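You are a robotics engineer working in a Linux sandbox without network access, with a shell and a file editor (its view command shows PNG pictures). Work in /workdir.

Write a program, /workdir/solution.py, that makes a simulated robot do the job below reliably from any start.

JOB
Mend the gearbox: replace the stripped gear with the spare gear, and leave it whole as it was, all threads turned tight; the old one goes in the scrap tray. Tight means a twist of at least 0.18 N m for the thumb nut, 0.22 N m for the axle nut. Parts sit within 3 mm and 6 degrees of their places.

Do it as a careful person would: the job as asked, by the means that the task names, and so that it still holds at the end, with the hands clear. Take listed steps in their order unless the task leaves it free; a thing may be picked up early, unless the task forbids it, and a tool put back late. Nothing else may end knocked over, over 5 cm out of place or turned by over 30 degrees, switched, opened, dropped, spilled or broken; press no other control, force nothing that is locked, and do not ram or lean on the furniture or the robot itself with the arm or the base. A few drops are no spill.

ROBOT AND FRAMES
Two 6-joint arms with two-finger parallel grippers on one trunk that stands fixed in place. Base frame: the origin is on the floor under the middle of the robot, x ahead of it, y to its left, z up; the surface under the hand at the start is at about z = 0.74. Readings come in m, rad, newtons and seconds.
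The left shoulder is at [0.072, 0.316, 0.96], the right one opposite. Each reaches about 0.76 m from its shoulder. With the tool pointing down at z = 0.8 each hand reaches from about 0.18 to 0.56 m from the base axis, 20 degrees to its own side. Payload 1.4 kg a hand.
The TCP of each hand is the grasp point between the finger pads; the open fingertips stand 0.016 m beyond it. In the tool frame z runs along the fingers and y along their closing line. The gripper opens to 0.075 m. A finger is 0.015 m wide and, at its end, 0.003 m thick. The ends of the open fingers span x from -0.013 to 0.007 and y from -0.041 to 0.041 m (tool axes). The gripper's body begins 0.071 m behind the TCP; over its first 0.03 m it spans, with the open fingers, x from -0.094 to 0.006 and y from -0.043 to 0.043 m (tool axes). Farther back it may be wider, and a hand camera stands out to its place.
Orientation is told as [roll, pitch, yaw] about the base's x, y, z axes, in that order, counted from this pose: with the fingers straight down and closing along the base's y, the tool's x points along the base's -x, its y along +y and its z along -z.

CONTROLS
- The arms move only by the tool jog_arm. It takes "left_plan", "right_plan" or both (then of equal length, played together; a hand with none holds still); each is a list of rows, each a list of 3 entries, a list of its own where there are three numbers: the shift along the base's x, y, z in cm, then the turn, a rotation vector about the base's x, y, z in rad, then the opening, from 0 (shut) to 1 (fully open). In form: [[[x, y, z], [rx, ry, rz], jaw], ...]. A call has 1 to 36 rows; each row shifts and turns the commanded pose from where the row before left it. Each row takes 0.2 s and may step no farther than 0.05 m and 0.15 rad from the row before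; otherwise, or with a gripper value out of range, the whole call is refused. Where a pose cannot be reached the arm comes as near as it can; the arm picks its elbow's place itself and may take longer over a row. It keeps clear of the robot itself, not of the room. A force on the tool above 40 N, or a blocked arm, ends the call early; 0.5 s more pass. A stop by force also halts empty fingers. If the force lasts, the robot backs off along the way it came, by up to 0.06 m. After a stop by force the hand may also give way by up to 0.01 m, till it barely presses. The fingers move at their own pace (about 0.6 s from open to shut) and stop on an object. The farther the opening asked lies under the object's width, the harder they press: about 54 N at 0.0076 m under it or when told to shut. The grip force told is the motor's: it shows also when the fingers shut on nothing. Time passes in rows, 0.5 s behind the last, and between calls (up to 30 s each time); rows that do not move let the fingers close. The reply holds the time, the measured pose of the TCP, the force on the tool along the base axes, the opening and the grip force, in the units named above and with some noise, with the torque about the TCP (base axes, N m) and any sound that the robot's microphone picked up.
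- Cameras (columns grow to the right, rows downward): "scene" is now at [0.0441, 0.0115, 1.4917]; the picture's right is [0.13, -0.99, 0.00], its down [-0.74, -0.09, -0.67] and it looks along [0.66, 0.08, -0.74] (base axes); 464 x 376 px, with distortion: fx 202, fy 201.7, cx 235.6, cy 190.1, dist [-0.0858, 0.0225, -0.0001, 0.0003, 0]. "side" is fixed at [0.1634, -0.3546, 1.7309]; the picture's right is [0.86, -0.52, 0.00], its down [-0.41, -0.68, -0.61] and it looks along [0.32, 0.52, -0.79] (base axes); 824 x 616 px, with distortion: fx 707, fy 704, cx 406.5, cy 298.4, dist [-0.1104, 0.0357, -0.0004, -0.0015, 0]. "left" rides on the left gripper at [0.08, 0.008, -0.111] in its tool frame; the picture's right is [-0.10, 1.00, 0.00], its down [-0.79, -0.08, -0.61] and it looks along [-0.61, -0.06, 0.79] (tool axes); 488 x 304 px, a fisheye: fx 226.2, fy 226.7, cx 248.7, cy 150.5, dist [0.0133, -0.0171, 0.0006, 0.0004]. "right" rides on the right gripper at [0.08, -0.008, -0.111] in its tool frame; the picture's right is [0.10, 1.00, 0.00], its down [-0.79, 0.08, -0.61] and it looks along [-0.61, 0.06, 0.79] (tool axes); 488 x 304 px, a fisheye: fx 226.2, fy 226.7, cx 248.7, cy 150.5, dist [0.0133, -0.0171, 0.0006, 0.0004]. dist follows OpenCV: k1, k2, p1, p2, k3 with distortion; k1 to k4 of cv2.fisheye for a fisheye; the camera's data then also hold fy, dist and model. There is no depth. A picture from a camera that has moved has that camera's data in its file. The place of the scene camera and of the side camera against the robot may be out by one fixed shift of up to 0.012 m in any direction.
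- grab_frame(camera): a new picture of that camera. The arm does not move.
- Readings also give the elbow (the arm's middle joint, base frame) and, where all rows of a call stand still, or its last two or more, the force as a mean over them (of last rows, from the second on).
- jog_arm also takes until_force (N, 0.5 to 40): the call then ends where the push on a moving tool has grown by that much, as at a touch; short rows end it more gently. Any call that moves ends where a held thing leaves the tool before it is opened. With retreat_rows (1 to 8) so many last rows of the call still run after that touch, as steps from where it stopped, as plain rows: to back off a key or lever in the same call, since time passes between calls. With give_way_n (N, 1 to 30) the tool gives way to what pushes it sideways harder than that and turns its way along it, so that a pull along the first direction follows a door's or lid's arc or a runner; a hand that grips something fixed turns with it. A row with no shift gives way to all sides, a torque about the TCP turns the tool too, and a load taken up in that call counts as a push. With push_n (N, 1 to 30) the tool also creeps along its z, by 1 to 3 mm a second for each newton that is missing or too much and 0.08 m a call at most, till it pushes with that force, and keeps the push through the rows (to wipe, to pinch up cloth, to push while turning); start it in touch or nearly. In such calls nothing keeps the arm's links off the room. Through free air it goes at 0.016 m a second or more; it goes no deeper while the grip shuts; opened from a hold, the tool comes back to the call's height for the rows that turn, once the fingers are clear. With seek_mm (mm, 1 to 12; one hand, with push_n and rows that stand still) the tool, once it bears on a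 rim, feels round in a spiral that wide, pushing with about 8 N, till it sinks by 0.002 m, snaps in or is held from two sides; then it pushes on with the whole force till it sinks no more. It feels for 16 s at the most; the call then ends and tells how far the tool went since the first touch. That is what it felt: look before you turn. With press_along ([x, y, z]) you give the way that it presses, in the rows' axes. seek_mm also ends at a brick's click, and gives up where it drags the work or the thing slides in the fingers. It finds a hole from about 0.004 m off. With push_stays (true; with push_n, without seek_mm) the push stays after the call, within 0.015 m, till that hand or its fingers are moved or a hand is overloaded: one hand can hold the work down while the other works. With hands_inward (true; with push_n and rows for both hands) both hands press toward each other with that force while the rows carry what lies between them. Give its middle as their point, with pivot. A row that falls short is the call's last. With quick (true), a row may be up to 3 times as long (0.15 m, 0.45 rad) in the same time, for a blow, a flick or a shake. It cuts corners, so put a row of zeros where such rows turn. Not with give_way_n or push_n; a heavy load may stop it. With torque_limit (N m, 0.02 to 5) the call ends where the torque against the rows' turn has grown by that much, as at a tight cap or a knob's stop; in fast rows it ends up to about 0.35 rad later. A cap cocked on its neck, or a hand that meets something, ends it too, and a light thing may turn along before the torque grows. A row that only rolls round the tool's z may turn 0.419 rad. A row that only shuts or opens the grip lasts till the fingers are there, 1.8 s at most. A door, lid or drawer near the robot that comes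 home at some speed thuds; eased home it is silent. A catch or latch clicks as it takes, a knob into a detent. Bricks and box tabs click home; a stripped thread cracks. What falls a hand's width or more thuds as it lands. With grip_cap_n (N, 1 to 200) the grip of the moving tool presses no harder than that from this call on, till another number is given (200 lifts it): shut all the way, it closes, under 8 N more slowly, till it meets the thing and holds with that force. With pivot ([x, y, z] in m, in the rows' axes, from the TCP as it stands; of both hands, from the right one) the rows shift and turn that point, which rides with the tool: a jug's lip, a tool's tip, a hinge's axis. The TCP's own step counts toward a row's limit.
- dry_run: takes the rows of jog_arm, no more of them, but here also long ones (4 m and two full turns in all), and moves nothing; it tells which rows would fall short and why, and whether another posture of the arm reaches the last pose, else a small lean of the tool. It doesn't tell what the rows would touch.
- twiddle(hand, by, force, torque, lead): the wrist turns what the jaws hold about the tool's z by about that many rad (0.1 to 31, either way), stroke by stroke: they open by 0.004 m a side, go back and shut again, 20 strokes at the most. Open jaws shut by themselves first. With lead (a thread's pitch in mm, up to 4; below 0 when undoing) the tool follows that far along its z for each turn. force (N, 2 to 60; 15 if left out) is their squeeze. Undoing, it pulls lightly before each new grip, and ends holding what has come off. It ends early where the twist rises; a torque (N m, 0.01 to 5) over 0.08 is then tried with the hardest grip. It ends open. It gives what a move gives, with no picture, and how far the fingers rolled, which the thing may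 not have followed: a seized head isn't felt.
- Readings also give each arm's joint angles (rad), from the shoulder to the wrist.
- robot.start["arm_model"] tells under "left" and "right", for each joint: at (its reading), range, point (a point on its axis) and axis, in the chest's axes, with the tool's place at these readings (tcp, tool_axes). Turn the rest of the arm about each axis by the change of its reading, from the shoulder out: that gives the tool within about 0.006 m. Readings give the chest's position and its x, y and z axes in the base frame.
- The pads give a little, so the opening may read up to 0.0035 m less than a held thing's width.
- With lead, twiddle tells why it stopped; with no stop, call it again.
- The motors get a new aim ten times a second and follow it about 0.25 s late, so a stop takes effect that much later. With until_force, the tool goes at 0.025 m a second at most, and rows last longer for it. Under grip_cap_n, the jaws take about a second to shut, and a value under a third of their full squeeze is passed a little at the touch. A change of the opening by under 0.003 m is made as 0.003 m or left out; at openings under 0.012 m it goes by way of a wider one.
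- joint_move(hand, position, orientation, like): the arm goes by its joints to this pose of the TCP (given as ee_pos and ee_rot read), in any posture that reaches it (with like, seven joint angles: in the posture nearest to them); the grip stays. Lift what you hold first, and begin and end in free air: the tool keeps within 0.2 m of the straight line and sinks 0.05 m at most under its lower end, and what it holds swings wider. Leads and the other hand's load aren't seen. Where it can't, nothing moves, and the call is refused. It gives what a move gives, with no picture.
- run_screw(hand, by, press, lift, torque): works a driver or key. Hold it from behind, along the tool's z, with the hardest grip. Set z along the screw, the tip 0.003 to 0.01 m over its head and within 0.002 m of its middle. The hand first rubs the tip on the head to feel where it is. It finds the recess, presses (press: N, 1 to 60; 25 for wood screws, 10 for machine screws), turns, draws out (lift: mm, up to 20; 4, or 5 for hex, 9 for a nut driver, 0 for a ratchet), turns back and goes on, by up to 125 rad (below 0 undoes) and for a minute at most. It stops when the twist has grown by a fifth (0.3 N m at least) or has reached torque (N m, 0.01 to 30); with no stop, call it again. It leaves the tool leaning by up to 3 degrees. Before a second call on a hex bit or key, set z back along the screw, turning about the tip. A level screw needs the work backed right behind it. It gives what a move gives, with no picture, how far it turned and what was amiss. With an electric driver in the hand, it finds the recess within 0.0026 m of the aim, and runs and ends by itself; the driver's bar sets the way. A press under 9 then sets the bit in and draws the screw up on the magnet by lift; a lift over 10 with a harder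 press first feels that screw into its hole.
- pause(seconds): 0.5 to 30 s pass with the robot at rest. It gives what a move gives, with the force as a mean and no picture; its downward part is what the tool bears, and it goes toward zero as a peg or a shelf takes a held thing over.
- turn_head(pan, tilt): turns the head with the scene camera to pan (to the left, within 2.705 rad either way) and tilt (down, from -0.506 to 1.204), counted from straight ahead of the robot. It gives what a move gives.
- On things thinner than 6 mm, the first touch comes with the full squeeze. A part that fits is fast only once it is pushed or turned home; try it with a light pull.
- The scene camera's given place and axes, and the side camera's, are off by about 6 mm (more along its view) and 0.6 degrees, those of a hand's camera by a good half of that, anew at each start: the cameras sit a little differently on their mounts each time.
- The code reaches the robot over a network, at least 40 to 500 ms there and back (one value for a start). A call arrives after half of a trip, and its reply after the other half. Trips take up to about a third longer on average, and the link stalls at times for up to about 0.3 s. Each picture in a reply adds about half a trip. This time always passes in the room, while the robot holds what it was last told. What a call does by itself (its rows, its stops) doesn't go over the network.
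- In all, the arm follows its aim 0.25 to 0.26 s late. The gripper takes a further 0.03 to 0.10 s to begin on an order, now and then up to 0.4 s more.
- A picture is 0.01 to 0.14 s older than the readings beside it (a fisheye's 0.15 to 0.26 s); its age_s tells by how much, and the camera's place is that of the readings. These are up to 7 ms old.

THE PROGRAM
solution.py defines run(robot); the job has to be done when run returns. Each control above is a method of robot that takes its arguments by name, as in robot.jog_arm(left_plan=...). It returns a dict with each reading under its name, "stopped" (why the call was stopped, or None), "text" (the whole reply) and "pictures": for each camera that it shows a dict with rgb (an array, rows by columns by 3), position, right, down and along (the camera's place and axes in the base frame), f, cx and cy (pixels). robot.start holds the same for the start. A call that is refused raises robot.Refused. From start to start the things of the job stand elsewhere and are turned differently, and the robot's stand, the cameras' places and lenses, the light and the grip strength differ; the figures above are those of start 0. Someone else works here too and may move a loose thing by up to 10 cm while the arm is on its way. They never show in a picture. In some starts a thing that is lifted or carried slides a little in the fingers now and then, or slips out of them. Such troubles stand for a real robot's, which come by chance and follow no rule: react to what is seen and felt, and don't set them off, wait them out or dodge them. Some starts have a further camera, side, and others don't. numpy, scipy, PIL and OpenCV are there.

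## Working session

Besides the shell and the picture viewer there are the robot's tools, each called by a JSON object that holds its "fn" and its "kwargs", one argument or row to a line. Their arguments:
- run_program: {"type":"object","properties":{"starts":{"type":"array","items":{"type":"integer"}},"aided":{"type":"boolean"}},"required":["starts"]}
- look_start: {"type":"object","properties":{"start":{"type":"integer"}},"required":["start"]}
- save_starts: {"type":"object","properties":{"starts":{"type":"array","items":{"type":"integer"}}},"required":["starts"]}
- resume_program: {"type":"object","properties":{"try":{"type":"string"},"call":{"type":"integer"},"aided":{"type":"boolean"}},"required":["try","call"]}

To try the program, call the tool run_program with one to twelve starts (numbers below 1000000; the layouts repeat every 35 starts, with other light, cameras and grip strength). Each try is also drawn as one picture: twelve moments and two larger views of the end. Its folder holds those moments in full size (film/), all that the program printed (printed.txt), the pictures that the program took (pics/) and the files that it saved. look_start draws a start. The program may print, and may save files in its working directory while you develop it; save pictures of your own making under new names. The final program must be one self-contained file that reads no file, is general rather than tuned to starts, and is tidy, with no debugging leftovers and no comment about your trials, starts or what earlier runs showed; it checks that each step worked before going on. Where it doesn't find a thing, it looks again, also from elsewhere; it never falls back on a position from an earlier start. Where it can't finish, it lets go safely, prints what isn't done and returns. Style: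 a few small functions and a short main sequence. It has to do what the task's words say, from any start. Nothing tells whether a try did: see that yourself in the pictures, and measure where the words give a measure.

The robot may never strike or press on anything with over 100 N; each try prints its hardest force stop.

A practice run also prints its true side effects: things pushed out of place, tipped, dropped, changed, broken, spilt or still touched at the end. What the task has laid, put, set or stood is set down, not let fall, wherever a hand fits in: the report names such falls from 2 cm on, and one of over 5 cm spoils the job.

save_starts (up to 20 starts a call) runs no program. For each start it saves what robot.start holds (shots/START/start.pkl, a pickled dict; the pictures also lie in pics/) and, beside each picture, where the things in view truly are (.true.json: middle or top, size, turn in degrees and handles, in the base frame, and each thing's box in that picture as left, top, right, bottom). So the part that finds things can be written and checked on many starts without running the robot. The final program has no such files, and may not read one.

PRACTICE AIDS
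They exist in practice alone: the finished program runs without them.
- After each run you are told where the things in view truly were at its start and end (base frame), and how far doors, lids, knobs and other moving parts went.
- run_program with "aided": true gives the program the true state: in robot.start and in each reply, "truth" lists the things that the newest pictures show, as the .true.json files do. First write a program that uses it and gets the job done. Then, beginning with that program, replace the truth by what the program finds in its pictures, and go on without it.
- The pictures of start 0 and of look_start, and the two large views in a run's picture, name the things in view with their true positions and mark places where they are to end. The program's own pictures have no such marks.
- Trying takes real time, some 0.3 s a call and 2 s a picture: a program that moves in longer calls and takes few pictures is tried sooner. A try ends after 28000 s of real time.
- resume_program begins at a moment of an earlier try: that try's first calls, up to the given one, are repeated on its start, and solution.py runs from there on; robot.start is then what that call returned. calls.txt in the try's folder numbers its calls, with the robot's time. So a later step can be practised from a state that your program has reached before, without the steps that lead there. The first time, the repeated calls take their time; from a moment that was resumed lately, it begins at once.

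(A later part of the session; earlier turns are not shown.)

```bash
cd /workdir && sed -n 420,813p src/job.py
```

```text
def approach(bench, part, yaw):
    """Bring the open left hand round a part that is on its pin."""
    arm = bench.left
    arm.opening, goal = part.opening, grasp_pose(part, part.T[:3, 3], yaw, part.lean)
    bench.travel(arm, raised(goal, 0.025))
    bench.look(arm)
    come_to(bench, arm, goal)


def lift_off(bench):
    """Draw the held part up till it is clear of what it sat on."""
    arm, part = bench.left, bench.held
    top = TABLE_Z + part.clear + 0.006
    goal = raised(arm.tool, max(0.002, top - apply(arm.tool, arm.point)[2]))
    for extra in (0, 0.008, 0.016):
        bench.move(arm, raised(goal, extra), speed=0.008)
        if apply(arm.tool, arm.point)[2] > top - 0.004:
            return
    raise Failed(f'the {part.name} does not come off')


def seat_for_held(bench, hand_yaw, turn):
    """The held part's pose on its seat: in mesh but for turn, and such that the hand comes nearest to this yaw."""
    part, seat = bench.held, bench.seat(bench.held)
    if part.mesh:
        driver, bearing = bench.parts[part.mesh[0]], bench.left.chain.bearing(seat[:3, 3])
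        turn += part.mesh[1] * wrapped(yaw_of(driver.T) - yaw_of(bench.seat(driver)), driver.period)
        hand_yaw = bearing + np.clip(wrapped(hand_yaw - bearing), -1.47, 1.47)
    rest = wrapped(hand_yaw - turn - yaw_of(seat @ inv(bench.in_hand)))
    return seat @ upright(yaw=turn + rest - (wrapped(rest, part.period) if part.period and not part.pitch else 0))


def pecks(bench, hand_yaw):
    """Lower the held part down its pin as far as it goes, and yield its height; then lift, look and aim anew.

    The arm tends to stray the same way each time it comes down, so each try aims off against that."""
    arm, part, seat, bias = bench.left, bench.held, seat_for_held(bench, hand_yaw, 0), np.zeros(2)
    height = lambda: (arm.tool @ bench.in_hand - seat)[2, 3]
    aim = lambda h: pose([*bias, h]) @ seat @ inv(bench.in_hand)
    level, taught = part.clear - part.seat[2, 3] + 0.004, bench.taught.get(part)
    bench.travel(arm, aim(level + 0.012))
    bench.check_hold(arm, taught)
    turns = cycle(TURNS)
    for x, y in SHIFTS:
        turn = part.key_span * next(turns) if level < part.key_height + 0.008 else 0
        seat = pose(rotation([0, 0, hand_yaw]) @ [0.0009 * x, 0.0009 * y, 0]) @ seat_for_held(bench, hand_yaw, turn)
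        bench.move(arm, aim(level), speed=0.005)
        bench.check_hold(arm, taught)
        bench.trim(arm, aim(height()), 0.0006)
        target = height()
        while part.run + 0.001 < height() < target + 0.004:
            target = max(height() - 0.014, part.run - 0.004)
            bench.move(arm, aim(target), speed=0.004)
        bias = np.clip(bias - 0.5 * (arm.tool @ bench.in_hand - seat)[:2, 3], -0.0025, 0.0025)
        yield height()
        level = level if part.pitch else height() + 0.004
        bench.move(arm, aim(level + 0.004), speed=0.005)
    raise Failed(f'the {part.name} does not go on')


def slide_on(bench, part):
    """Put the held part down on its seat."""
    next(height for height in pecks(bench, bench.hand_yaw(part)) if height < 0.004)
    part.T = bench.left.tool @ bench.in_hand
    bench.let_go(bench.left)


# ---------------------------------------------------------------- nuts

TIGHT = 0.44  # N m as read, with the wrist's friction


def arc(T, centre, angle):
    """The poses, row by row, in which a hand at T turns about an upright axis."""
    return [twist(np.r_[0, 0, 0, 0, 0, a], centre) @ T for a in np.linspace(0, angle, int(abs(angle) / 0.115) + 2)[1:]]


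def stroke(bench, part, angle, press=0.0, **options):
    """Shut on a nut and turn it, with the command lower by press; whether the turn ran to its end."""
    arm = bench.left
    arm.opening = 0
    arm.queue([arm.aim] * 2)
    ran_free = arm.follow(arm.joints(arc(raised(arm.tool, -press), part.T[:3, 3], angle)), grip_cap_n=200, **options)
    bench.check_grip(arm)
    if arm.width < part.width - 0.008:
        raise Failed(f'the {part.name} is not on its stud')
    return ran_free


def comes_away(arm):
    """Pull lightly on the gripped nut; whether it is off its thread."""
    start = arm.tool
    for pull in (0.016, 0.024, 0.032):
        arm.go(raised(start, pull), speed=0.012)
        if arm.tool[2, 3] > start[2, 3] + 0.009:
            return True
        if arm.force[2] < -6:
            return False
    arm.go(start, speed=0.012)
    return False


def swing_back(bench, part, yaw, bias):
    """Open and go round the nut to this yaw, aiming off by bias; return how to aim off next time."""
    arm, centre = bench.left, part.T[:3, 3]
    goal, bearing = grasp_pose(part, centre, yaw, part.lean), arm.chain.bearing(centre)
    angle = wrapped(yaw - bearing) - wrapped(yaw_of(arm.tool) - bearing)
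    arm.resync()
    arm.opening = part.opening
    arm.queue([arm.aim] * 2)
    poses = arc(grasp_pose(part, centre, yaw - angle, part.lean), centre, angle)
    if not arm.follow(arm.joints([pose(bias * (i + 1) / len(poses)) @ T for i, T in enumerate(poses)])):
        raise Failed(f'the hand was stopped at the {part.name}: {arm.stopped}')
    bench.look(arm)
    miss = (goal - arm.tool)[:3, 3]
    bench.trim(arm, goal, 0.002, 0.003)
    return np.clip(bias + 0.7 * miss, -0.008, 0.008)


def unscrew(bench, part):
    """Undo a nut stroke by stroke, with a light pull after the last ones, and end holding it."""
    arm, bias, (first, last) = bench.left, np.zeros(3), part.span
    approach(bench, part, first)
    bench.loosen(part)
    top, step = bench.seat(part)[2, 3] + part.run, part.pitch * (last - first) / (2 * np.pi)
    for _ in range(int(1.6 * part.run / step)):
        in_hand = inv(arm.tool) @ part.T
        part.T = raised(part.T, min(step, top - part.T[2, 3]))
        if stroke(bench, part, last - first) and part.T[2, 3] > top - 0.001 and comes_away(arm):
            part.T = arm.tool @ in_hand
            return bench.hold(arm, part)
        bias = swing_back(bench, part, first, bias)
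    raise Failed(f'the {part.name} does not come off its thread')


def start_thread(bench, part):
    """Set the held nut on its stud and turn it till it stands a light pull; return how far it still has to go."""
    last, first = part.span
    angle = min(first - last, 2.4)
    for _ in pecks(bench, first):
        part.T = raised(bench.seat(part), part.run)
        stroke(bench, part, -angle, 0.002, torque_limit=0.5)
        if not comes_away(bench.left):
            bench.release()
            return part.run - part.pitch * angle / (2 * np.pi)


def tighten(arm, part, room):
    """Grip a nut and turn it on in small steps, through room at most; whether its twist grew to TIGHT."""
    arm.grip(0, grip_cap_n=200)
    start, torques = arm.reading, [0.0]
    for angle in np.arange(0.07, min(room, 0.9), 0.05):
        arm.play([twist(np.r_[0, 0, 0, 0, 0, -angle], part.T[:3, 3]) @ start] * 2)
        torques.append(arm.torque[2])
        if min(torques[-2:]) > TIGHT:
            return True
        if arm.stopped or angle > 0.2 and max(torques) < 0.2:
            break
    return False


def screw_on(bench, part):
    """Start the held nut on its thread, run it down and turn it tight."""
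    arm, (last, first) = bench.left, part.span
    to_go, limit, span = start_thread(bench, part), 0.25, first - last
    bias = swing_back(bench, part, first, np.zeros(3))
    while to_go > -part.run / 2:
        start = arm.tool
        ran_free = stroke(bench, part, -span, 0.002, torque_limit=limit if to_go < 0.002 else 0.5)
        turned = span / 2 - wrapped(yaw_of(arm.tool) - yaw_of(start) + span / 2)
        to_go -= part.pitch * max(turned, 0.3) / (2 * np.pi)
        part.T = raised(bench.seat(part), max(to_go, 0))
        bias = swing_back(bench, part, first, bias)
        if not ran_free:
            if tighten(arm, part, span):
                return bench.let_go(arm)
            limit = min(limit + 0.05, 0.45)
            swing_back(bench, part, first, np.zeros(3))
    raise Failed(f'the {part.name} does not get tight')


# ---------------------------------------------------------------- the steps of the job

ORDER = ['spare gear', 'output gear', 'bridge', 'far thumb nut', 'near thumb nut', 'wheel', 'spacer', 'axle nut']
TRAY_FLOOR = 0.004


def survey(bench):
    """Wake both arms, find the gearbox, the spare gear and the tray, and plan the holds and the parking."""
    parts = bench.parts
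    for arm in (bench.right, bench.left):
        wake(bench, arm)
    find_gearbox(bench)
    square_up(bench)
    parts['output gear'].T = upright(parts['output gear'].T[:3, 3], yaw_of(parts['wheel'].T))
    bench.travel(bench.left, hand_pose([0.26, bench.frame.T[1, 3] + 0.1, 0.97], 0))
    for name in ('tray', 'spare gear'):
        parts[name].T = next(upright_poses(bench, parts[name]), None)
    for name in ORDER + ['stripped gear']:
        plan_hold(bench, parts[name])
    for name in ('wheel', 'bridge', 'output gear'):
        reserve_spot(bench, parts[name])


def take_off(bench, part):
    """Take a part off the gearbox and end holding it."""
    if part.pitch:
        unscrew(bench, part)
    else:
        approach(bench, part, bench.hand_yaw(part))
        bench.taught[part] = bench.left.error
        take(bench, bench.left, part, part.width)
    lift_off(bench)


def get(bench, part):
    """Have a part in the left hand, from wherever it is."""
    if is_on_pin(bench, part):
        take_off(bench, part)
    else:
        fetch(bench, part, bench.left, part.lean)


def put_aside(bench, part):
    """Park a part; one that is off the gearbox but can't be had is left for later."""
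    try:
        get(bench, part)
        park(bench, bench.left, part.lean)
    except Lost as trouble:
        print(f'For now, {trouble}.')


def way_into_tray(bench, part, tray):
    """Arm, yaw and lean with which a part can be stood in the tray, and where: short of its middle if that is far."""
    heights = height_map(bench.standing(part, tray), EASY.gap)
    aims = [(ROOMY, 0), (ROOMY, 0.01), (EASY, 0.012), (BARELY, 0.015)]
    holds = [(arm, lean) for leans in ((0, 30, 42), (52,)) for arm in bench.arms for lean in np.radians(leans)]
    as_held = [(bench.holder, lean_of(inv(bench.in_hand)))] if bench.held else []
    for (margins, short), (arm, lean) in [*product(aims[:-1], as_held), *product(aims, holds)]:
        offset = rotation([0, 0, arm.chain.bearing(tray.T[:3, 3])]) @ [-short, 0, TRAY_FLOOR]
        yaw = grasp_yaw(bench, arm, lean, part, pose(offset) @ tray.T, heights, margins)
        if yaw is not None:
            return arm, yaw, lean, offset
    raise Failed('the scrap tray is out of reach')


def put_in_tray(bench, part):
    """Stand a part in the tray, with a new grip if need be; False if the tray is not where it was thought."""
    tray = bench.parts['tray']
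    for _ in range(5):
        guess, (arm, yaw, lean, offset) = tray.T, way_into_tray(bench, part, tray)
        if bench.holder is not arm or abs(lean_of(inv(bench.in_hand)) - lean) > 0.2:
            if bench.held:
                park(bench, arm, lean)
            fetch(bench, part, arm, lean)
            continue
        in_tray = lambda: upright(tray.T[:3, 3] + offset, yaw - yaw_of(inv(bench.in_hand)))
        bench.travel(arm, raised(in_tray(), 0.045) @ inv(bench.in_hand))
        bench.check_hold(arm)
        if not sight(bench, arm, tray, WIDE):
            return False
        if norm((tray.T - guess)[:2, 3]) < 0.012 and set_down(bench, in_tray()):
            return True
    return False


def is_in_tray(bench, part):
    """Whether the head's camera, with the hands out of its way, shows the part in the tray."""
    withdraw(bench)
    view, tray = bench.overview(), bench.parts['tray']
    if tray.T is None:
        return False
    seen = likely_poses(view, tray, tray.T[:3, 3], 0.06, bench.standing(part, tray))
    tray.T = seen[0][1] if seen and seen[0][0] > 0.35 else tray.T
    return any(norm(p[:2] - tray.T[:2, 3]) < 0.055 for p in stray_places(view, part, bench.standing(part)))


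def scrap(bench, part):
    """Get the stripped gear into the tray, from wherever it is."""
    tray = bench.parts['tray']
    if is_on_pin(bench, part):
        take_off(bench, part)
    elif is_in_tray(bench, part):
        return
    for tray.T in upright_poses(bench, tray):
        if put_in_tray(bench, part):
            break
    if not is_in_tray(bench, part):
        raise Failed(f'the {part.name} is not in the tray')


def note_turn(bench, part):
    overlook(bench)
    if not examine(bench.look(bench.left), part, [part.T], bench.standing(part), ON_SEAT):
        raise Failed(f'the teeth of the {part.name} do not show')


def put_on(bench, part):
    """Fetch a part, put it on its seat, a nut turned tight, and see that it sits there."""
    get(bench, part)
    (screw_on if part.pitch else slide_on)(bench, part)
    if not is_seated(bench, part):
        overlook(bench)
        if not is_seated(bench, part):
            raise Failed(f'the {part.name} is not on its seat')
    part.T = upright(bench.seat(part)[:3, 3], yaw_of(bench.seat(part) if part.is_long else part.T))
    bench.mounted.append(part)


def free_hands(bench):
    """Park what is held, to be looked at closely when it is next needed, and open a hand that is shut."""
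    for arm in bench.arms:
        arm.resync()
        if arm is bench.holder:
            part = bench.held
            if norm((apply(arm.tool, arm.point) - bench.seat(part)[:3, 3])[:2]) < 0.01:
                lift_off(bench)
            park(bench, arm, part.lean)
            part.upset = True
        if arm.opening == 0:
            arm.grip(np.clip(arm.width + 0.015, 0.04, OPEN))


def withdraw(bench):
    """Take both hands away from the work, empty."""
    free_hands(bench)
    for arm in sorted(bench.arms, key=lambda arm: -arm.tool[2, 3]):
        bench.rest(arm)


def give_up_hold(bench):
    """Lower the held part till it bears on something, and let it go there."""
    arm = bench.holder
    arm.go(raised(arm.tool, TABLE_Z - apply(arm.tool, arm.point)[2]), speed=0.005, until_force=10)
    bench.let_go(arm)


def insist(bench, step, *parts):
    """Do a step, beginning it anew a few times if something goes wrong; whether it got done."""
    for attempt in range(6):
        try:
            if attempt:
                free_hands(bench)
            step(bench, *parts)
            return True
        except (Failed, bench.robot.Refused) as trouble:
            print(f'Trouble: {trouble}.')
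    return False


# ---------------------------------------------------------------- the job

def take_apart(bench, parts):
    """Take these parts off, the last first, and gather any that got away; whether they are all off."""
    for part in reversed(parts):
        if part not in bench.parked and not insist(bench, put_aside, part):
            return False
        for stray in (bench.parts[name] for name in ORDER[1:]):
            if stray not in bench.mounted + bench.parked + [part]:
                insist(bench, put_aside, stray)
    return True


def build_up(bench, parts):
    return all(part in bench.mounted or insist(bench, put_on, part) for part in parts)


def mend(bench):
    """Replace the gear; whether the old one is in the tray."""
    parts, old = [bench.parts[name] for name in ORDER], bench.parts['stripped gear']
    if not (insist(bench, survey) and take_apart(bench, parts[1:])):
        return False
    scrapped = insist(bench, scrap, old)
    if old not in bench.mounted and insist(bench, note_turn, bench.parts['pinion']):
        if not build_up(bench, parts) and bench.parts['wheel'] in bench.mounted and take_apart(bench, parts[-3:]):
            build_up(bench, parts)
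    return scrapped or insist(bench, scrap, old)


def finish(bench, scrapped):
    """Leave the hands empty and clear, and tell what is not done."""
    if not insist(bench, withdraw) and bench.held and insist(bench, give_up_hold):
        insist(bench, withdraw)
    for name in ORDER:
        if bench.parts[name] not in bench.mounted:
            print(f'Not done: the {name} is not in its place.')
    if not scrapped:
        print('Not done: the stripped gear is not in the scrap tray.')


def run(robot):
    bench = Bench(robot)
    finish(bench, mend(bench))
```

```bash
cd /workdir && cat src/bench.py src/arm.py
```

```text
from arm import *


# ---------------------------------------------------------------- the bench: what stands where, and getting about

# how far a pose may be out, in shift and turn
ON_SEAT = np.array([0, 0, 0, 0, 0, 0.1])
ON_TABLE = np.array([0.005, 0.005, 0, 0, 0, 0.1])
PARKED = np.array([0.0007, 0.0007, 0, 0, 0, 0.02])
ON_PIN = np.array([0.0007, 0.0007, 0.003, 0.02, 0.02, 0.03])
IN_HAND = np.array([0.0015, 0.002, 0, 0.03, 0.03, 0.05])
TAUGHT = np.array([0.0015, 0.0015, 0.001, 0.006, 0.006, 0.006])
TRACKED, ADRIFT = np.repeat([0.003, 0.015], 3), np.repeat([0.01, 0.06], 3)
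NEAR, WIDE = (8, 3, 2), (22, 10, 4, 2)
PAD = np.array([0, 0, 0.008])
CELL, MAP_CORNER, MAP_SIZE = 0.002, np.array([0.0, -0.7]), np.array([500, 750])
EMPTY = 0.004


def grasp_pose(part, p, yaw, lean=0.0):
    return hand_pose(p + [0, 0, part.grip_z - PAD[2] + 0.007 * lean ** 2], yaw, lean) @ pose(-PAD)


def cells(X):
    return tuple(np.clip(np.round((X[:, :2] - MAP_CORNER) / CELL).astype(int), 0, MAP_SIZE - 1).T)


def height_map(parts, margin):
    """How high things reach within margin of each cell of the table."""
    heights = np.full(MAP_SIZE, TABLE_Z, np.float32)
    for part in parts:
        X = apply(part.T, part.points).astype(np.float32)
        np.maximum.at(heights, cells(X), X[:, 2])
    return cv2.dilate(heights, cv2.getStructuringElement(cv2.MORPH_ELLIPSE, (2 * round(margin / CELL) + 1,) * 2))


def lift_needed(heights, tool, opening):
    """How much higher a hand has to be to clear everything: its fingertips barely, its body well."""
    points = hand_points(opening)
    X = apply(tool, points)
    return max(0, (heights[cells(X)] + np.clip(0.004 - 0.15 * points[:, 2], 0, 0.014) - X[:, 2]).max())


class Bench:
    """What is known of the things on the table, and the arms' ways of looking and moving among them.

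    The hands steer by the mounted and the parked parts. reserved holds stand-ins for parts that are yet to be parked,
    taken those for spots that proved not to be free, and barred the poses that a hand could not get to."""

    def __init__(self, robot):
        self.robot, self.parts = robot, make_parts()
        self.left, self.right = self.arms = Arm(robot, 'left'), Arm(robot, 'right')
        self.frame, self.mounted, self.parked = self.parts['frame'], [], []
        self.held = self.holder = self.in_hand = None
        self.taught, self.reserved, self.taken, self.barred = {}, {}, [], []

    def standing(self, *without):
        return [part for part in self.parts.values() if part.T is not None and part not in (self.held, *without)]

    def loosen(self, part):
        """Steer by this part no longer."""
        self.mounted, self.parked = ([p for p in parts if p is not part] for parts in (self.mounted, self.parked))

    def seat(self, part):
        return self.frame.T @ part.seat

    def hand_yaw(self, part):
        """The left hand's yaw for gripping the part on its seat."""
        bearing = self.left.chain.bearing(self.seat(part)[:3, 3])
        return bearing + np.clip(wrapped(yaw_of(self.frame.T) + part.hand_yaw - bearing), -1.85, 1.75)

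    def has_room(self, arm, tool, opening, heights, margins):
        """Whether a hand can get to this pose: clear of things, the robot, and the table's far side and left end."""
        x, y, z = apply(tool, hand_points(opening)).T
        axle, gap = self.frame.T[:3, 3], margins.gap
        inside = (x - gap > np.where(z < 0.815, 0.175, 0.105)) & (x + gap < max(axle[0] + 0.106, tool[0, 3] + 0.062))
        return (np.all(inside & (y + gap < axle[1] + 0.28)) and lift_needed(heights, tool, opening) < 0.004
                and all(norm((T - tool)[:2, 3]) > 0.025 or norm(difference(T, tool)[3:]) > 0.35 for T in self.barred)
                and arm.shortfall(tool, margins) < 0.01 and arm.shortfall(raised(tool, 0.04), BARELY) < 0.03
                and not (x.min() < 0.22 and arm.meets_robot(pose([-0.009 - gap, 0, -0.015]) @ tool)))

    def fit(self, view, arm, part=None, slack=TRACKED, reach=NEAR):
        """Correct the arm's pose, and that of one loose part, from a picture of that arm's."""
        fitted = self.mounted + self.parked + [part] * bool(part)
        for p in fitted:
            p.slack = ON_TABLE if p is part else PARKED * (p in self.parked)
        if self.held:
            self.held.T = arm.tool @ self.in_hand
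        view.T = arm.tool @ arm.mount
        align(view, fitted, self.standing(*fitted), arm.tool[:3, 3], slack, reach, self.held)
        arm.correct(view.T @ inv(arm.mount))

    def gearbox_found(self):
        shown = sum(part.shown for part in self.mounted)
        return sum(part.found * part.shown for part in self.mounted) / shown if shown > 60 else None

    def belief(self, arm):
        return arm.error, {part: part.T for part in self.standing()}

    def believe(self, arm, belief):
        arm.error, poses = belief
        for part, T in poses.items():
            part.T = T

    def look(self, arm, taught=None):
        """Take a picture and fit what is known to it, ever more widely if the gearbox is not where it was thought.

        taught is the arm's error at an earlier visit to this place, where it had a better view."""
        arm.error, usual = (arm.error, TRACKED) if taught is None else (taught, TAUGHT)
        view, before = arm.view(), self.belief(arm)
        best, to_beat = before, SEEN
        for attempt, (slack, reach) in enumerate(((usual, NEAR), (ADRIFT, WIDE), (ADRIFT, NEAR))):
            if attempt == 2:
                arm.correct(swivelled(view, self.standing()) @ inv(arm.mount))
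            self.fit(view, arm, None, slack, reach)
            found = self.gearbox_found() or float(attempt == 0)
            if found > to_beat:
                best, to_beat = self.belief(arm), found + 0.08
            self.believe(arm, best if to_beat > 0.6 or attempt == 2 else before)
            view.T = arm.tool @ arm.mount
            if to_beat > 0.6:
                break
        return view

    def overview(self):
        return View(self.robot.grab_frame(camera='scene')['pictures']['scene'])

    def check_hold(self, arm, taught=None):
        """See how the held part sits in the fingers, in which it may have turned or slid; return the picture."""
        part, view = self.held, self.look(arm, taught)
        others = [p.stand_in(inv(arm.tool) @ p.T) for p in self.standing()]
        guesses = [raised(self.in_hand, 0.0025 * k) for k in (0, 1, 2, 3, 4, 5, 6, -1, -2)]
        view.T = arm.mount
        examine(view, part, guesses, others, IN_HAND)
        self.in_hand = part.T if part.found > 0.3 else self.in_hand
        view.T, part.T, arm.point = arm.tool @ arm.mount, arm.tool @ self.in_hand, self.in_hand[:3, 3]
        return view

    def check_grip(self, arm):
        if arm is self.holder and arm.width < EMPTY:
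            part, T = self.release(), arm.tool @ self.in_hand
            below = height_map(self.standing(part), 0.004)[cells(T[None, :3, 3])][0]
            part.T, part.upset = upright([*T[:2, 3], below], yaw_of(T)), True
            raise Failed(f'the {part.name} left the fingers')

    def move(self, arm, *poses, **options):
        """Go through poses in free air; fail if something is in the way or the held part is gone."""
        stopped = None if arm.go(*poses, **options) else arm.stopped
        if stopped:
            arm.resync()
        self.check_grip(arm)
        if stopped:
            self.barred.append(poses[-1])
            raise Failed(f'the {arm.side} arm was stopped: {stopped}')

    def travel(self, arm, goal):
        """Go to a pose, with the other arm at rest."""
        self.rest(self.right if arm is self.left else self.left)
        self.carry(arm, goal)

    def carry(self, arm, goal):
        """Go to a pose over all that is in the way, or may have been put there, and no higher than that needs."""
        way, points = arm.way(goal), hand_points(max(arm.width, arm.opening))
        if arm is self.holder:
            points = np.vstack([points, apply(self.in_hand, self.held.hull)])
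        unknown = 0 if len(way) < 5 else 0.025 if arm is self.holder else 0.065
        heights = np.maximum(height_map(self.standing(), 0.012), TABLE_Z + unknown)
        start, end = way[[0, -1], 2]
        X = [apply(hand_pose(w[:3], *w[3:]), points) for w in way]
        need = np.maximum(way[:, 2] + 0.02 + [(heights[cells(x)] - x[:, 2]).max() for x in X], min(start, end))
        need[0], need[-1] = max(need[0], start), max(need[-1], end)
        need = ndimage.maximum_filter1d(need, 7)
        way[:, 2] = np.minimum(np.maximum.accumulate(need), np.maximum.accumulate(need[::-1])[::-1])
        across = [hand_pose(w[:3], *w[3:]) for w in way]
        if way[0, 2] > start + 0.004:
            self.move(arm, across[0], speed=0.015)
        self.move(arm, *across)
        if way[-1, 2] > end + 0.004:
            self.move(arm, goal, speed=0.012)
        arm.resync()
        self.check_grip(arm)

    def rest(self, arm):
        goal = hand_pose([0.3, 0.316 * arm.sign, 0.95], 0)
        if norm((goal - arm.tool)[:3, 3]) > 0.03:
            self.carry(arm, goal)

    def trim(self, arm, goal, tolerance, in_height=0.002):
        """Nudge the working point level with the table till it is over where goal has it."""
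        for _ in range(2):
            off = apply(goal, arm.point) - apply(arm.tool, arm.point)
            if abs(off[2]) > in_height or norm(off[:2]) > 0.004:
                self.move(arm, goal, speed=0.006)
            elif norm(off[:2]) > tolerance:
                arm.nudge(off)

    def hold(self, arm, part):
        """Note that the shut fingers have the part, which they have centred."""
        self.loosen(part)
        self.held, self.holder, self.in_hand = part, arm, inv(arm.tool) @ part.T
        self.in_hand[1, 3] -= apply(self.in_hand, np.array([0, 0, part.waists[0][0]]))[1]
        arm.point, arm.load = self.in_hand[:3, 3], part.weight

    def release(self):
        """Note that the hand bears its part no longer, and return that part."""
        part, arm = self.held, self.holder
        self.held, self.holder, arm.point, arm.load = None, None, np.zeros(3), 0.0
        return part

    def let_go(self, arm):
        """Open the fingers with no strain left in the arm, and draw them up."""
        arm.resync()
        arm.grip(min(arm.width + 0.018, OPEN))
        if self.held:
            self.release()
        self.move(arm, raised(arm.tool, 0.028), speed=0.01)
from parts import *


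# ---------------------------------------------------------------- the arms

DOWN = np.diag([-1., 1., -1.])
JOINTS = [0, 1, 3, 4, 5, 6]
LAG = np.array([[8, 26, 13, 19, 16, 15], [8, 33, 19, 20, 16.5, 15]]) / 1e3  # by friction, going up and down
STIFFNESS = np.array([80, 80, 80, 10, 10, 10])  # N m for each rad
MOUNTS = {'left': pose([.0805, .0078, -.1105], rotation([-.4966, -.5473, 1.6017])),
          'right': pose([.0806, -.0080, -.1115], rotation([-.5335, -.4835, 1.4155]))}
FINGER = np.array([[7.5, 2.26, 13.3], [7.5, 6.93, -13.2], [7.5, 23.1, -52.2],  # the front face's outer edge
                   [-45.6, 0, -45], [-7.25, 0, 16], [7.5, 0, 13.3]]) / 1e3
WRIST = pose([-0.044, 0, -0.185])  # in the tool's frame
OPEN = 0.075

# what a pose has to leave: to each joint's limit and to a straight elbow (rad), and to other things (m)
Margins = namedtuple('Margins', 'joint elbow gap')
ROOMY, EASY, BARELY = Margins(0.15, 0.9, 0.012), Margins(0.1, 0.75, 0.006), Margins(0.05, 0.65, 0.004)


class Failed(Exception):
    """A step that could not be done."""


def hand_pose(p, yaw, lean=0.0):
    """The tool at p, turned by yaw, its fingers leaning away from the camera by lean."""
    return pose(p, rotation([0, 0, yaw]) @ rotation([0, -lean, 0]) @ DOWN)


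def lean_of(T):
    return np.arctan2(-T[2, 0], -T[2, 2])


def on_finger(points, sign, opening):
    return (points + [0, opening / 2, 0]) * [1, sign, 1]


@lru_cache(16)
def hand_points(opening):
    """Points on the fingers, the gripper's body and its camera, in the tool's frame."""
    levels = np.array([[-9, 3, 16], [-26, 7, -13], [-55, 18, -40], [-94, 25, -56]]) / 1e3
    levels = np.vstack([np.linspace(a, b, 5) for a, b in zip(levels, levels[1:])])
    finger = np.array([[x, y, z] for back, outer, z in levels for x in np.linspace(back, .0075, 9) for y in (0, outer)])
    grid = lambda x, y, z: np.stack(np.meshgrid(x, y, z), -1).reshape(-1, 3) / 1e3
    return np.vstack([on_finger(finger, 1, opening), on_finger(finger, -1, opening),
                      grid(np.linspace(-94, 7, 11), np.linspace(-46, 46, 10), [-71]),
                      grid([-94, 7], [-46, 0, 46], np.linspace(-220, -100, 5)),
                      grid(np.linspace(15, 98, 9), [-22, -11, 0, 11, 22], [-100])])


class Chain:
    """Kinematics of one arm."""

    def __init__(self, start, side):
        m, chest = start['arm_model'][side], np.array(start['chest position'])
        self.zero, self.limits = np.array(m['at'])[JOINTS], np.array(m['range'])[JOINTS]
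        self.points, self.axes = np.array(m['point'])[JOINTS] + chest, unit(np.array(m['axis'])[JOINTS])
        self.tool = pose(m['tcp'] + chest, Rot.from_matrix(np.array(m['tool_axes']).T).as_matrix())

    def forward(self, q, point=np.zeros(3)):
        """The tool's pose, and the Jacobian of a point in the tool."""
        T, points, axes = np.eye(4), [], []
        for on_axis, axis, angle in zip(self.points, self.axes, q - self.zero):
            points.append(apply(T, on_axis))
            axes.append(T[:3, :3] @ axis)
            R = rotation(axis * angle)
            T = T @ pose(on_axis - R @ on_axis, R)
        T, axes = T @ self.tool, np.array(axes)
        return T, np.vstack([np.cross(axes, apply(T, point) - points).T, axes.T])

    def inverse(self, T, q, point=np.zeros(3), margins=Margins(0.03, 0.6, 0)):
        """Joint angles near q that put a point in the tool where T has it, the tool turned as nearly so as can be."""
        weight = np.array([1, 1, 1, .03, .03, .03])
        low, high = self.limits[:, 0] + margins.joint, self.limits[:, 1] - margins.joint
        low[2] = margins.elbow  # a straight elbow spoils the aim and the force readings
        q = np.clip(q, low, high)
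        for _ in range(40):
            here, J = self.forward(q, point)
            error, J = difference(T @ pose(point), here @ pose(point)) * weight, J * weight[:, None]
            step = np.linalg.solve(J.T @ J + 1e-6 * np.eye(6), J.T @ error)
            J[:, ((q <= low) & (step < 0)) | ((q >= high) & (step > 0))] = 0
            step = np.linalg.solve(J.T @ J + 1e-6 * np.eye(6), J.T @ error)
            if np.abs(step).max() < 1e-5:
                break
            q = np.clip(q + step * min(1, 0.3 / np.abs(step).max()), low, high)
        return q

    def bearing(self, p):
        x, y = p[:2] - self.points[0, :2]
        return np.arctan2(y, x)


class Arm:
    """One arm. Its poses are true ones: the readings, corrected by the wrist's error as its camera last showed it."""

    def __init__(self, robot, side):
        self.robot, self.side, self.chain = robot, side, Chain(robot.start, side)
        self.mount, self.error, self.sign = MOUNTS[side], np.zeros(6), 1 if side == 'left' else -1
        self.opening, self.rows, self.point, self.load = OPEN, [], np.zeros(3), 0.0
        self.read(robot.start)
        self.aim = self.reading

    def read(self, reply):
        get = lambda name: np.array(reply[f'{self.side}_{name}'])
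        self.stopped = reply['stopped'] or ('out of reach' if 'out of reach' in reply['text'] else None)
        self.width, self.force, self.torque = float(get('width')), get('wrist_force'), get('torque')
        read = pose(get('ee_pos'), Rot.from_euler('xyz', get('ee_rot')).as_matrix() @ DOWN)
        q = get('joint angles')[JOINTS]
        T, J = self.chain.forward(q)
        JW = J.T * [100, 100, 100, 1, 1, 1]
        self.q = q + np.linalg.solve(JW @ J + np.eye(6), JW @ difference(read, T))
        self.reading = pose(read[:3, 3], self.chain.forward(self.q)[0][:3, :3])

    def heading(self, T):
        return np.kron(np.eye(2), rotation([0, 0, self.chain.bearing((T @ WRIST)[:3, 3])]))

    def offset(self, T, error):
        return moved(T @ WRIST, self.heading(T) @ error) @ inv(WRIST)

    @property
    def tool(self):
        return self.offset(self.reading, self.error)

    def correct(self, tool):
        self.error = self.heading(self.reading).T @ difference(tool @ WRIST, self.reading @ WRIST)

    def as_read(self, T):
        return self.offset(T, -self.error)

    def shortfall(self, T, margins):
        """By how much the tool would miss T, with these margins kept."""
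        T, bearing = self.as_read(T), self.chain.bearing(T[:3, 3])
        guess = np.array([-bearing, 0.7, 1.4, 1.0, 1.57, wrapped(yaw_of(T) - bearing)])
        q = self.chain.inverse(T, guess, np.zeros(3), margins)
        return norm(difference(T, self.chain.forward(q)[0]))

    def way(self, goal):
        """Place, yaw and lean of the tool at close steps on a straight way to goal, the hand turning by its front."""
        a, b = (np.r_[T[:3, 3], yaw_of(T), lean_of(T)] for T in (self.tool, goal))
        for end in (a, b):
            end[3] = self.chain.bearing(end) + wrapped(end[3] - self.chain.bearing(end))
        return np.linspace(a, b, 2 + int(max(norm(b[:2] - a[:2]) / 0.01, norm(b[3:] - a[3:]) / 0.08)))

    def meets_robot(self, goal):
        """Whether the robot's body would keep the tool from coming down to goal."""
        way = self.way(raised(goal, 0.065))
        poses = [hand_pose(w[:3], *w[3:]) for w in way[[len(way) // 2, -1]]] + [goal]
        aims = [self.aim] + [self.as_read(T) for T in poses]
        rows = [self.row(difference(b, a)) for a, b in zip(aims, aims[1:])]
        answer = self.robot.dry_run(**{self.side + '_plan': rows})['text']
        return f' {len(rows)} (' in answer and 'other arm' not in answer

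    def picture(self):
        return View(self.robot.grab_frame(camera=self.side)['pictures'][self.side])

    def view(self):
        """A picture from the hand, with the gripper itself marked as not free."""
        view, tool = self.picture(), self.tool
        view.T = tool @ self.mount
        root = np.array([[7.5, 24, -52], [7.5, 25, -66], [-70, 24, -70], [-70, 0, -70], [7.5, 0, -66]]) / 1e3
        tip = FINGER[[0, 1, 4, 5]] + [0, 0, 0.001]
        patches = [on_finger(patch, sign, self.width) for sign in (-1, 1)
                   for patch in (np.vstack([tip, [-.026, 0, -.013]]), np.vstack([FINGER[1:5], root]))]
        patches.append(np.array([[x, y * (0.045 + 0.3 * self.width), z] for y in np.linspace(-1, 1, 7)
                                 for x, z in ((0.008, -0.058), (0.008, -0.13))]))
        for patch in patches:
            hull = cv2.convexHull(np.round(view.project(apply(tool, patch))).astype(np.int32))
            cv2.fillPoly(view.free, [hull], 0)
            cv2.polylines(view.free, [hull], True, 0, 3)
        return view

    def calibrate(self):
        """Find how the camera sits on the hand, from the outlines of the open fingers; how well they showed."""
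        view, so_far = self.picture(), np.zeros(6)
        spans = [(0, 1, .1, .9, 14), (1, 2, .1, .9, 20), (3, 4, .25, .85, 20), (5, 0, .2, .8, 4)]
        points = np.vstack([FINGER[a] + np.linspace(t0, t1, n)[:, None] * (FINGER[b] - FINGER[a])
                            for a, b, t0, t1, n in spans])
        along = np.vstack([np.tile(unit(FINGER[b] - FINGER[a]) / 500, (n, 1)) for a, b, _, _, n in spans])
        X = np.vstack([on_finger(points, sign, OPEN) for sign in (1, -1)])
        along = np.vstack([along * [sign, 1, sign] for sign in (1, -1)])
        view.T, sides = MOUNTS[self.side], np.tile([[LIGHT], [BLACK]], len(X))
        for reach in (10, 4, 2):
            normal = normals(view, X, along)[0]
            step, sure = settle(-jacobian(view, X, normal, view.T[:3, 3]), find_edges(view, X, normal, sides, reach),
                                2.0, np.repeat([0.0025, 0.005], 3), so_far, reach)
            so_far += step
            view.T = moved(view.T, step)
        self.mount = view.T
        return min(half.mean() for half in np.split(sure, 2))

    def resync(self):
        """Put the command where the arm is."""
        here = self.reading
        angles = Rot.from_matrix(here[:3, :3] @ DOWN).as_euler('xyz')
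        try:
            self.read(self.robot.joint_move(hand=self.side, position=here[:3, 3].tolist(), orientation=angles.tolist()))
            self.aim = here
        except self.robot.Refused:
            self.aim = here if self.stopped else self.aim
        if norm((self.reading - here)[:3, 3]) > 0.003:
            self.read(self.robot.pause(seconds=0.5))

    def row(self, d):
        return [np.round(d[:3] * 100, 7).tolist(), np.round(d[3:], 7).tolist(), float(self.opening / OPEN)]

    def queue(self, aims):
        """Add rows that run through these commanded poses."""
        for T in aims:
            d = difference(T, self.aim)
            n = int(max(norm(d[:3]) / 0.045, norm(d[3:]) / 0.145)) + 1
            self.rows += [self.row(d / n)] * n
            self.aim = T

    def play(self, aims=(), **options):
        """Run the queued rows, then these commanded poses; True unless the call was stopped."""
        self.queue(aims)
        rows, self.rows = self.rows, []
        for i in range(0, len(rows), 36):
            self.read(self.robot.jog_arm(**{self.side + '_plan': rows[i:i + 36]}, **options))
            if self.stopped:
                return False
        return True

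    def leading(self, path):
        """Commands for a path of joint angles, each joint led by as much as friction and load make it lag."""
        path = np.array([self.q] + list(path))
        ahead = path[np.minimum(np.arange(1, len(path)) + 1, len(path) - 1)] - path[:-1]
        way, aims = np.zeros(6), []
        for q, step in zip(path[1:], ahead):
            way = np.where(np.abs(step) > 1e-5, np.sign(step), way) * (np.ptp(path, axis=0) > 0.002)
            sag = self.load * self.chain.forward(q, self.point)[1][2] / STIFFNESS
            lead = q + way * np.where(way > 0, *LAG) + abs(way) * sag
            aims.append(self.chain.forward(np.clip(lead, *(self.chain.limits.T + [[0.003], [-0.003]])))[0])
        return aims

    def follow(self, path, rest=2, **options):
        aims = self.leading(path)
        return self.play(aims + aims[-1:] * rest, **options)

    def joints(self, poses):
        path = [self.q]
        for T in poses:
            path.append(self.chain.inverse(self.as_read(T), path[-1], self.point))
        return path[1:]

    def eased(self, poses, speed):
        """A pose for each row on the way through these, gently starting and ending."""
        poses = [self.tool] + list(poses)
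        steps = [difference(b, a) for a, b in zip(poses, poses[1:])]
        time = np.cumsum([0] + [max(norm(d[:3]) / speed, norm(d[3:]) / 0.13) + 1e-6 for d in steps])
        s = np.linspace(0, 1, int(1.5 * time[-1]) + 3)[1:]
        index = np.interp(s * s * (3 - 2 * s) * time[-1], time, range(len(time))) * (1 - 1e-9)
        return [moved(poses[int(k)], steps[int(k)] * (k % 1)) for k in index]

    def go(self, *poses, speed=0.03, **options):
        return self.follow(self.joints(self.eased(poses, speed)), **options)

    def nudge(self, shift):
        """A small level shift of the working point by the wrist alone, whose joints move finest."""
        step = np.zeros(6)
        step[3:5] = np.linalg.solve(self.chain.forward(self.q, self.point)[1][:2, 3:5], shift[:2])
        self.follow([self.q + step * s for s in (0.5, 1)])

    def grip(self, opening, **options):
        self.opening = opening
        self.play([self.aim] * 2, **options)
```

```bash
cd /workdir && cat tmp/sect.sh; ls runs/046_start186 | head -30; grep -n "put_on\|Trouble" runs/046_start186/trace.txt | head -40
```

```text
#!/bin/bash
# sect.sh run 'step part' [grep pattern] [width]
awk "/>> $2/,/checkpoint $2/" runs/$1*/trace.txt | grep -E "${3:-.}" | sed -e 's/array(//g; s/np.float64//g; s/  */ /g; s/\[ /[/g; s/stops so far: [0-9]*//' | cut -c1-${4:-190}
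calls.txt
film
film.png
log.pkl
pics
printed.txt
solution.py
state_1039.pkl
state_108.pkl
state_1096.pkl
state_1119.pkl
state_1212.pkl
state_125.pkl
state_142.pkl
state_221.pkl
state_29.pkl
state_385.pkl
state_402.pkl
state_421.pkl
state_466.pkl
state_498.pkl
state_719.pkl
state_753.pkl
state_942.pkl
trace.txt
407:>> put_on spare gear
448:checkpoint put_on spare gear 498
450:>> put_on output gear
652:Trouble: the output gear does not go on.
666:>> put_on output gear
716:checkpoint put_on output gear 719
718:>> put_on bridge
763:checkpoint put_on bridge 753
765:>> put_on far thumb nut
891:checkpoint put_on far thumb nut 942
893:>> put_on near thumb nut
967:checkpoint put_on near thumb nut 1039
969:>> put_on wheel
988:Trouble: the wheel left the fingers.
991:>> put_on wheel
1041:checkpoint put_on wheel 1096
1043:>> put_on spacer
1076:checkpoint put_on spacer 1119
1078:>> put_on axle nut
1139:checkpoint put_on axle nut 1212
```

```bash
cd /workdir && cat tmp/harness_full.py; cat src/parts.py
```

```text
import sys;sys.path.insert(0,'/workdir')
from dev import *
import job
def run(robot):
    b=job.Bench(Logged(robot))
    harness(b,job,lambda:job.finish(b,job.mend(b)))
from vis import *


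# ---------------------------------------------------------------- the things of the job (sizes in mm)

class Part:
    """A rigid thing. T is its pose, slack how far that may be out, period the turn after which it looks the same.

    seat is its place in the gearbox (y, z, yaw in degrees); grip is how it is held there: the height of the TCP
    over its foot, its width between the fingers, the opening to come with and the hand's yaw in degrees.
    clear is the height of the pin it goes over; mesh names the part that sets its turn, with the ratio;
    key is the height over its seat at which its turn begins to matter, and the span of turns, in degrees, to try;
    thread is a nut's pitch, its length of thread and the span of yaws, in degrees, that leave the hand room.
    waists are where else it can be held: height, width, and the angle of the closing line to its faces."""

    def __init__(self, name, solids, period=0, seat=(0, 0, 0), grip=(0, 0, 0, 0), clear=0, mesh=None,
                 key=(0, 0), thread=(0, 0, 0, 0), weight=0.4, reversible=False, waists=()):
        self.name, self.solids, self.period, self.weight = name, solids, np.radians(period), weight
        self.seat = upright([0, seat[0] / 1e3, seat[1] / 1e3], np.radians(seat[2]))
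        self.grip_z, self.width, self.opening = np.array(grip[:3]) / 1e3
        self.hand_yaw, self.clear = np.radians(grip[3]), clear / 1e3
        self.key_height, self.key_span = key[0] / 1e3, np.radians(key[1])
        self.mesh, self.pitch, self.run, self.sweep = mesh, thread[0] / 1e3, thread[1] / 1e3, thread[2:]
        self.radius = max(solid.radius + norm(solid.T[:3, 3]) for solid in solids)
        self.height, self.is_long = max(solid.z[1] for solid in solids), period >= 180
        self.points = np.vstack([solid.points for solid in solids])
        self.middle, self.reversible = self.points.mean(0), reversible
        self.hull = self.points[::len(self.points) // 500 + 1]
        self.waists = [(min(self.grip_z - 0.008, self.height - 0.005), self.width, 0), *waists,
                       (self.height / 2, self.height, np.pi / 2)]
        self.T, self.slack, self.shown, self.found, self.upset = None, np.zeros(6), 0.0, 0.0, False
        self.lean, self.span = 0.0, None

    def stand_in(self, T):
        """A copy of the part, at another pose."""
        twin = copy(self)
        twin.T = T
        return twin


PIN_Y, PINION_Y, STUDS_Y, BRIDGE_Y = -42.9, -83.2, (47.7, -113.0), -32.6


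def frame_solids():
    """What never comes off, with the origin on the table under the axle."""
    solids = [Solid(METAL, (36.9, 93.9), 22, 28.9, 't', y=-32.5),
              Solid(BRASS, 10.8, 28.9, 48), Solid(METAL, 5.85, 48, 132.7), Solid(METAL, 3.75, 132.7, 152.4, 'ts'),
              Solid(BRASS, 9, 28.9, 31, 'tb', y=PIN_Y), Solid(METAL, 3.65, 31, 71.1, y=PIN_Y)]
    for foot, leg, screw in ((-131.8, -121, -136.7), (66.3, 56, 71.4)):
        solids += [Solid(BLACK, (34.7, 15), 0, 1.6, 't', y=foot), Solid(BLACK, (34.7, 5), 0, 22, '', y=leg)]
        solids += [Solid(METAL, 3.7, 2, 3, 't', x, screw) for x in (-21.8, 21.8)]
    for y in STUDS_Y:
        solids += [Solid(BRASS, hexagon(6.26), 28.9, 64, y=y, yaw=0.54), Solid(METAL, 2.9, 64, 84, 'ts', y=y)]
    return solids


def gear(name, material):
    return Part(name, [Solid(material, toothed(20, 22.3, 27.3), 0, 11.5, 'tu', bore=4.2),
                       Solid(material, toothed(10, 9.55, 14.6), 11.5, 28.7, 'th', bore=4.2)],
                36, (PIN_Y, 32, -90), (32, 27, 48, -54), 71, ('pinion', -12 / 20), (12, 18),
                waists=[(0.007, 0.053, 0)])


def thumb_nut(name, y, sweep):
    return Part(name, [Solid(BRASS, 13.2, 4.7, 15, 'tbsh', bore=3.1), Solid(BRASS, 7, 0, 4.7, 'bu', bore=3.1),
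                       Solid(ANY, 3.1, 0.3, 14.7, '')],
                0, (y, 74, 0), (20, 25, 41, 0), 84, thread=(1, 6.2, *sweep))


def make_parts():
    holes = [Solid(ANY, r, 10, 10.05, 't', y=y - BRIDGE_Y)
             for r, y in ((13.7, 0), (4.9, PIN_Y), (3.3, STUDS_Y[0]), (3.3, STUDS_Y[1]))]
    spokes = [Solid(YELLOW, (2.8, 44.8), 4, 20.4, 't', yaw=k * np.pi / 3) for k in range(3)]
    rounded = (np.abs(polar(1) / [65, 55]) ** 11).sum(1) ** (-1 / 11)
    parts = [
        Part('frame', frame_solids()),
        Part('pinion', [Solid(BRASS, toothed(12, 12, 16.7), 0, 11.9, 't'), Solid(METAL, 3.6, 11.9, 12.4, 't')],
             30, (PINION_Y, 32, 15)),
        gear('stripped gear', BROWN),
        gear('spare gear', WHITE),
        Part('output gear', [Solid(METAL, toothed(24, 27, 31.8), 0, 10.6, 'tbs', yaw=np.pi / 24),
                             Solid(BLACK, 12.74, 10.6, 48),
                             Solid(BLACK, hexagon(9.36), 48, 77.1, 'tch', yaw=np.pi / 2, bore=6.5)],
             60, (0, 48, 0), (44, 24.5, 45, 90), 152.4, ('spare gear', -10 / 24), (13, 15), weight=1.3),
        Part('bridge', [Solid(RED, (20.9, 94.2), 0.7, 10)] + holes,
             360, (BRIDGE_Y, 64, 0), (17, 41, 62, -90), 152.4, key=(20, 3), weight=1.6, reversible=True),
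        thumb_nut('near thumb nut', STUDS_Y[1], (-100, 100)),
        thumb_nut('far thumb nut', STUDS_Y[0], (40, 115)),
        Part('wheel', [Solid(YELLOW, 48.9, 0, 24.4, 'th', bore=44.8), Solid(BLACK, 59.85, 6, 20.5, bore=48.9),
                       Solid(YELLOW, 18.8, 0, 36.5, 'ts'), Solid(ANY, hexagon(9.92), 36.5, 36.55, 't', yaw=np.pi / 2)]
             + spokes, 60, (0, 96, 0), (41, 37, 56, -90), 152.4, ('output gear', 1), (29, 60), weight=2.0),
        Part('spacer', [Solid(METAL, 14.95, 0, 9, 'tbshu', bore=4.76)],
             0, (0, 133.3, 0), (18, 29, 50, 90), 152.4, reversible=True),
        Part('axle nut', [Solid(BLUE, 18 + 1.7 * np.cos(5 * ANGLES), 5.7, 18.7, 'tb'), Solid(BLUE, 14, 0, 5.7, 'b'),
                          Solid(ANY, 5.8, -0.05, 18.75, 'tb')],
             72, (0, 142, -18), (19, 36, 58, 0), 152.4, thread=(1.25, 7.7, -115, 115)),
        Part('tray', [Solid(RED, rounded, 0, 28)], 180)]
    return {part.name: part for part in parts}
```

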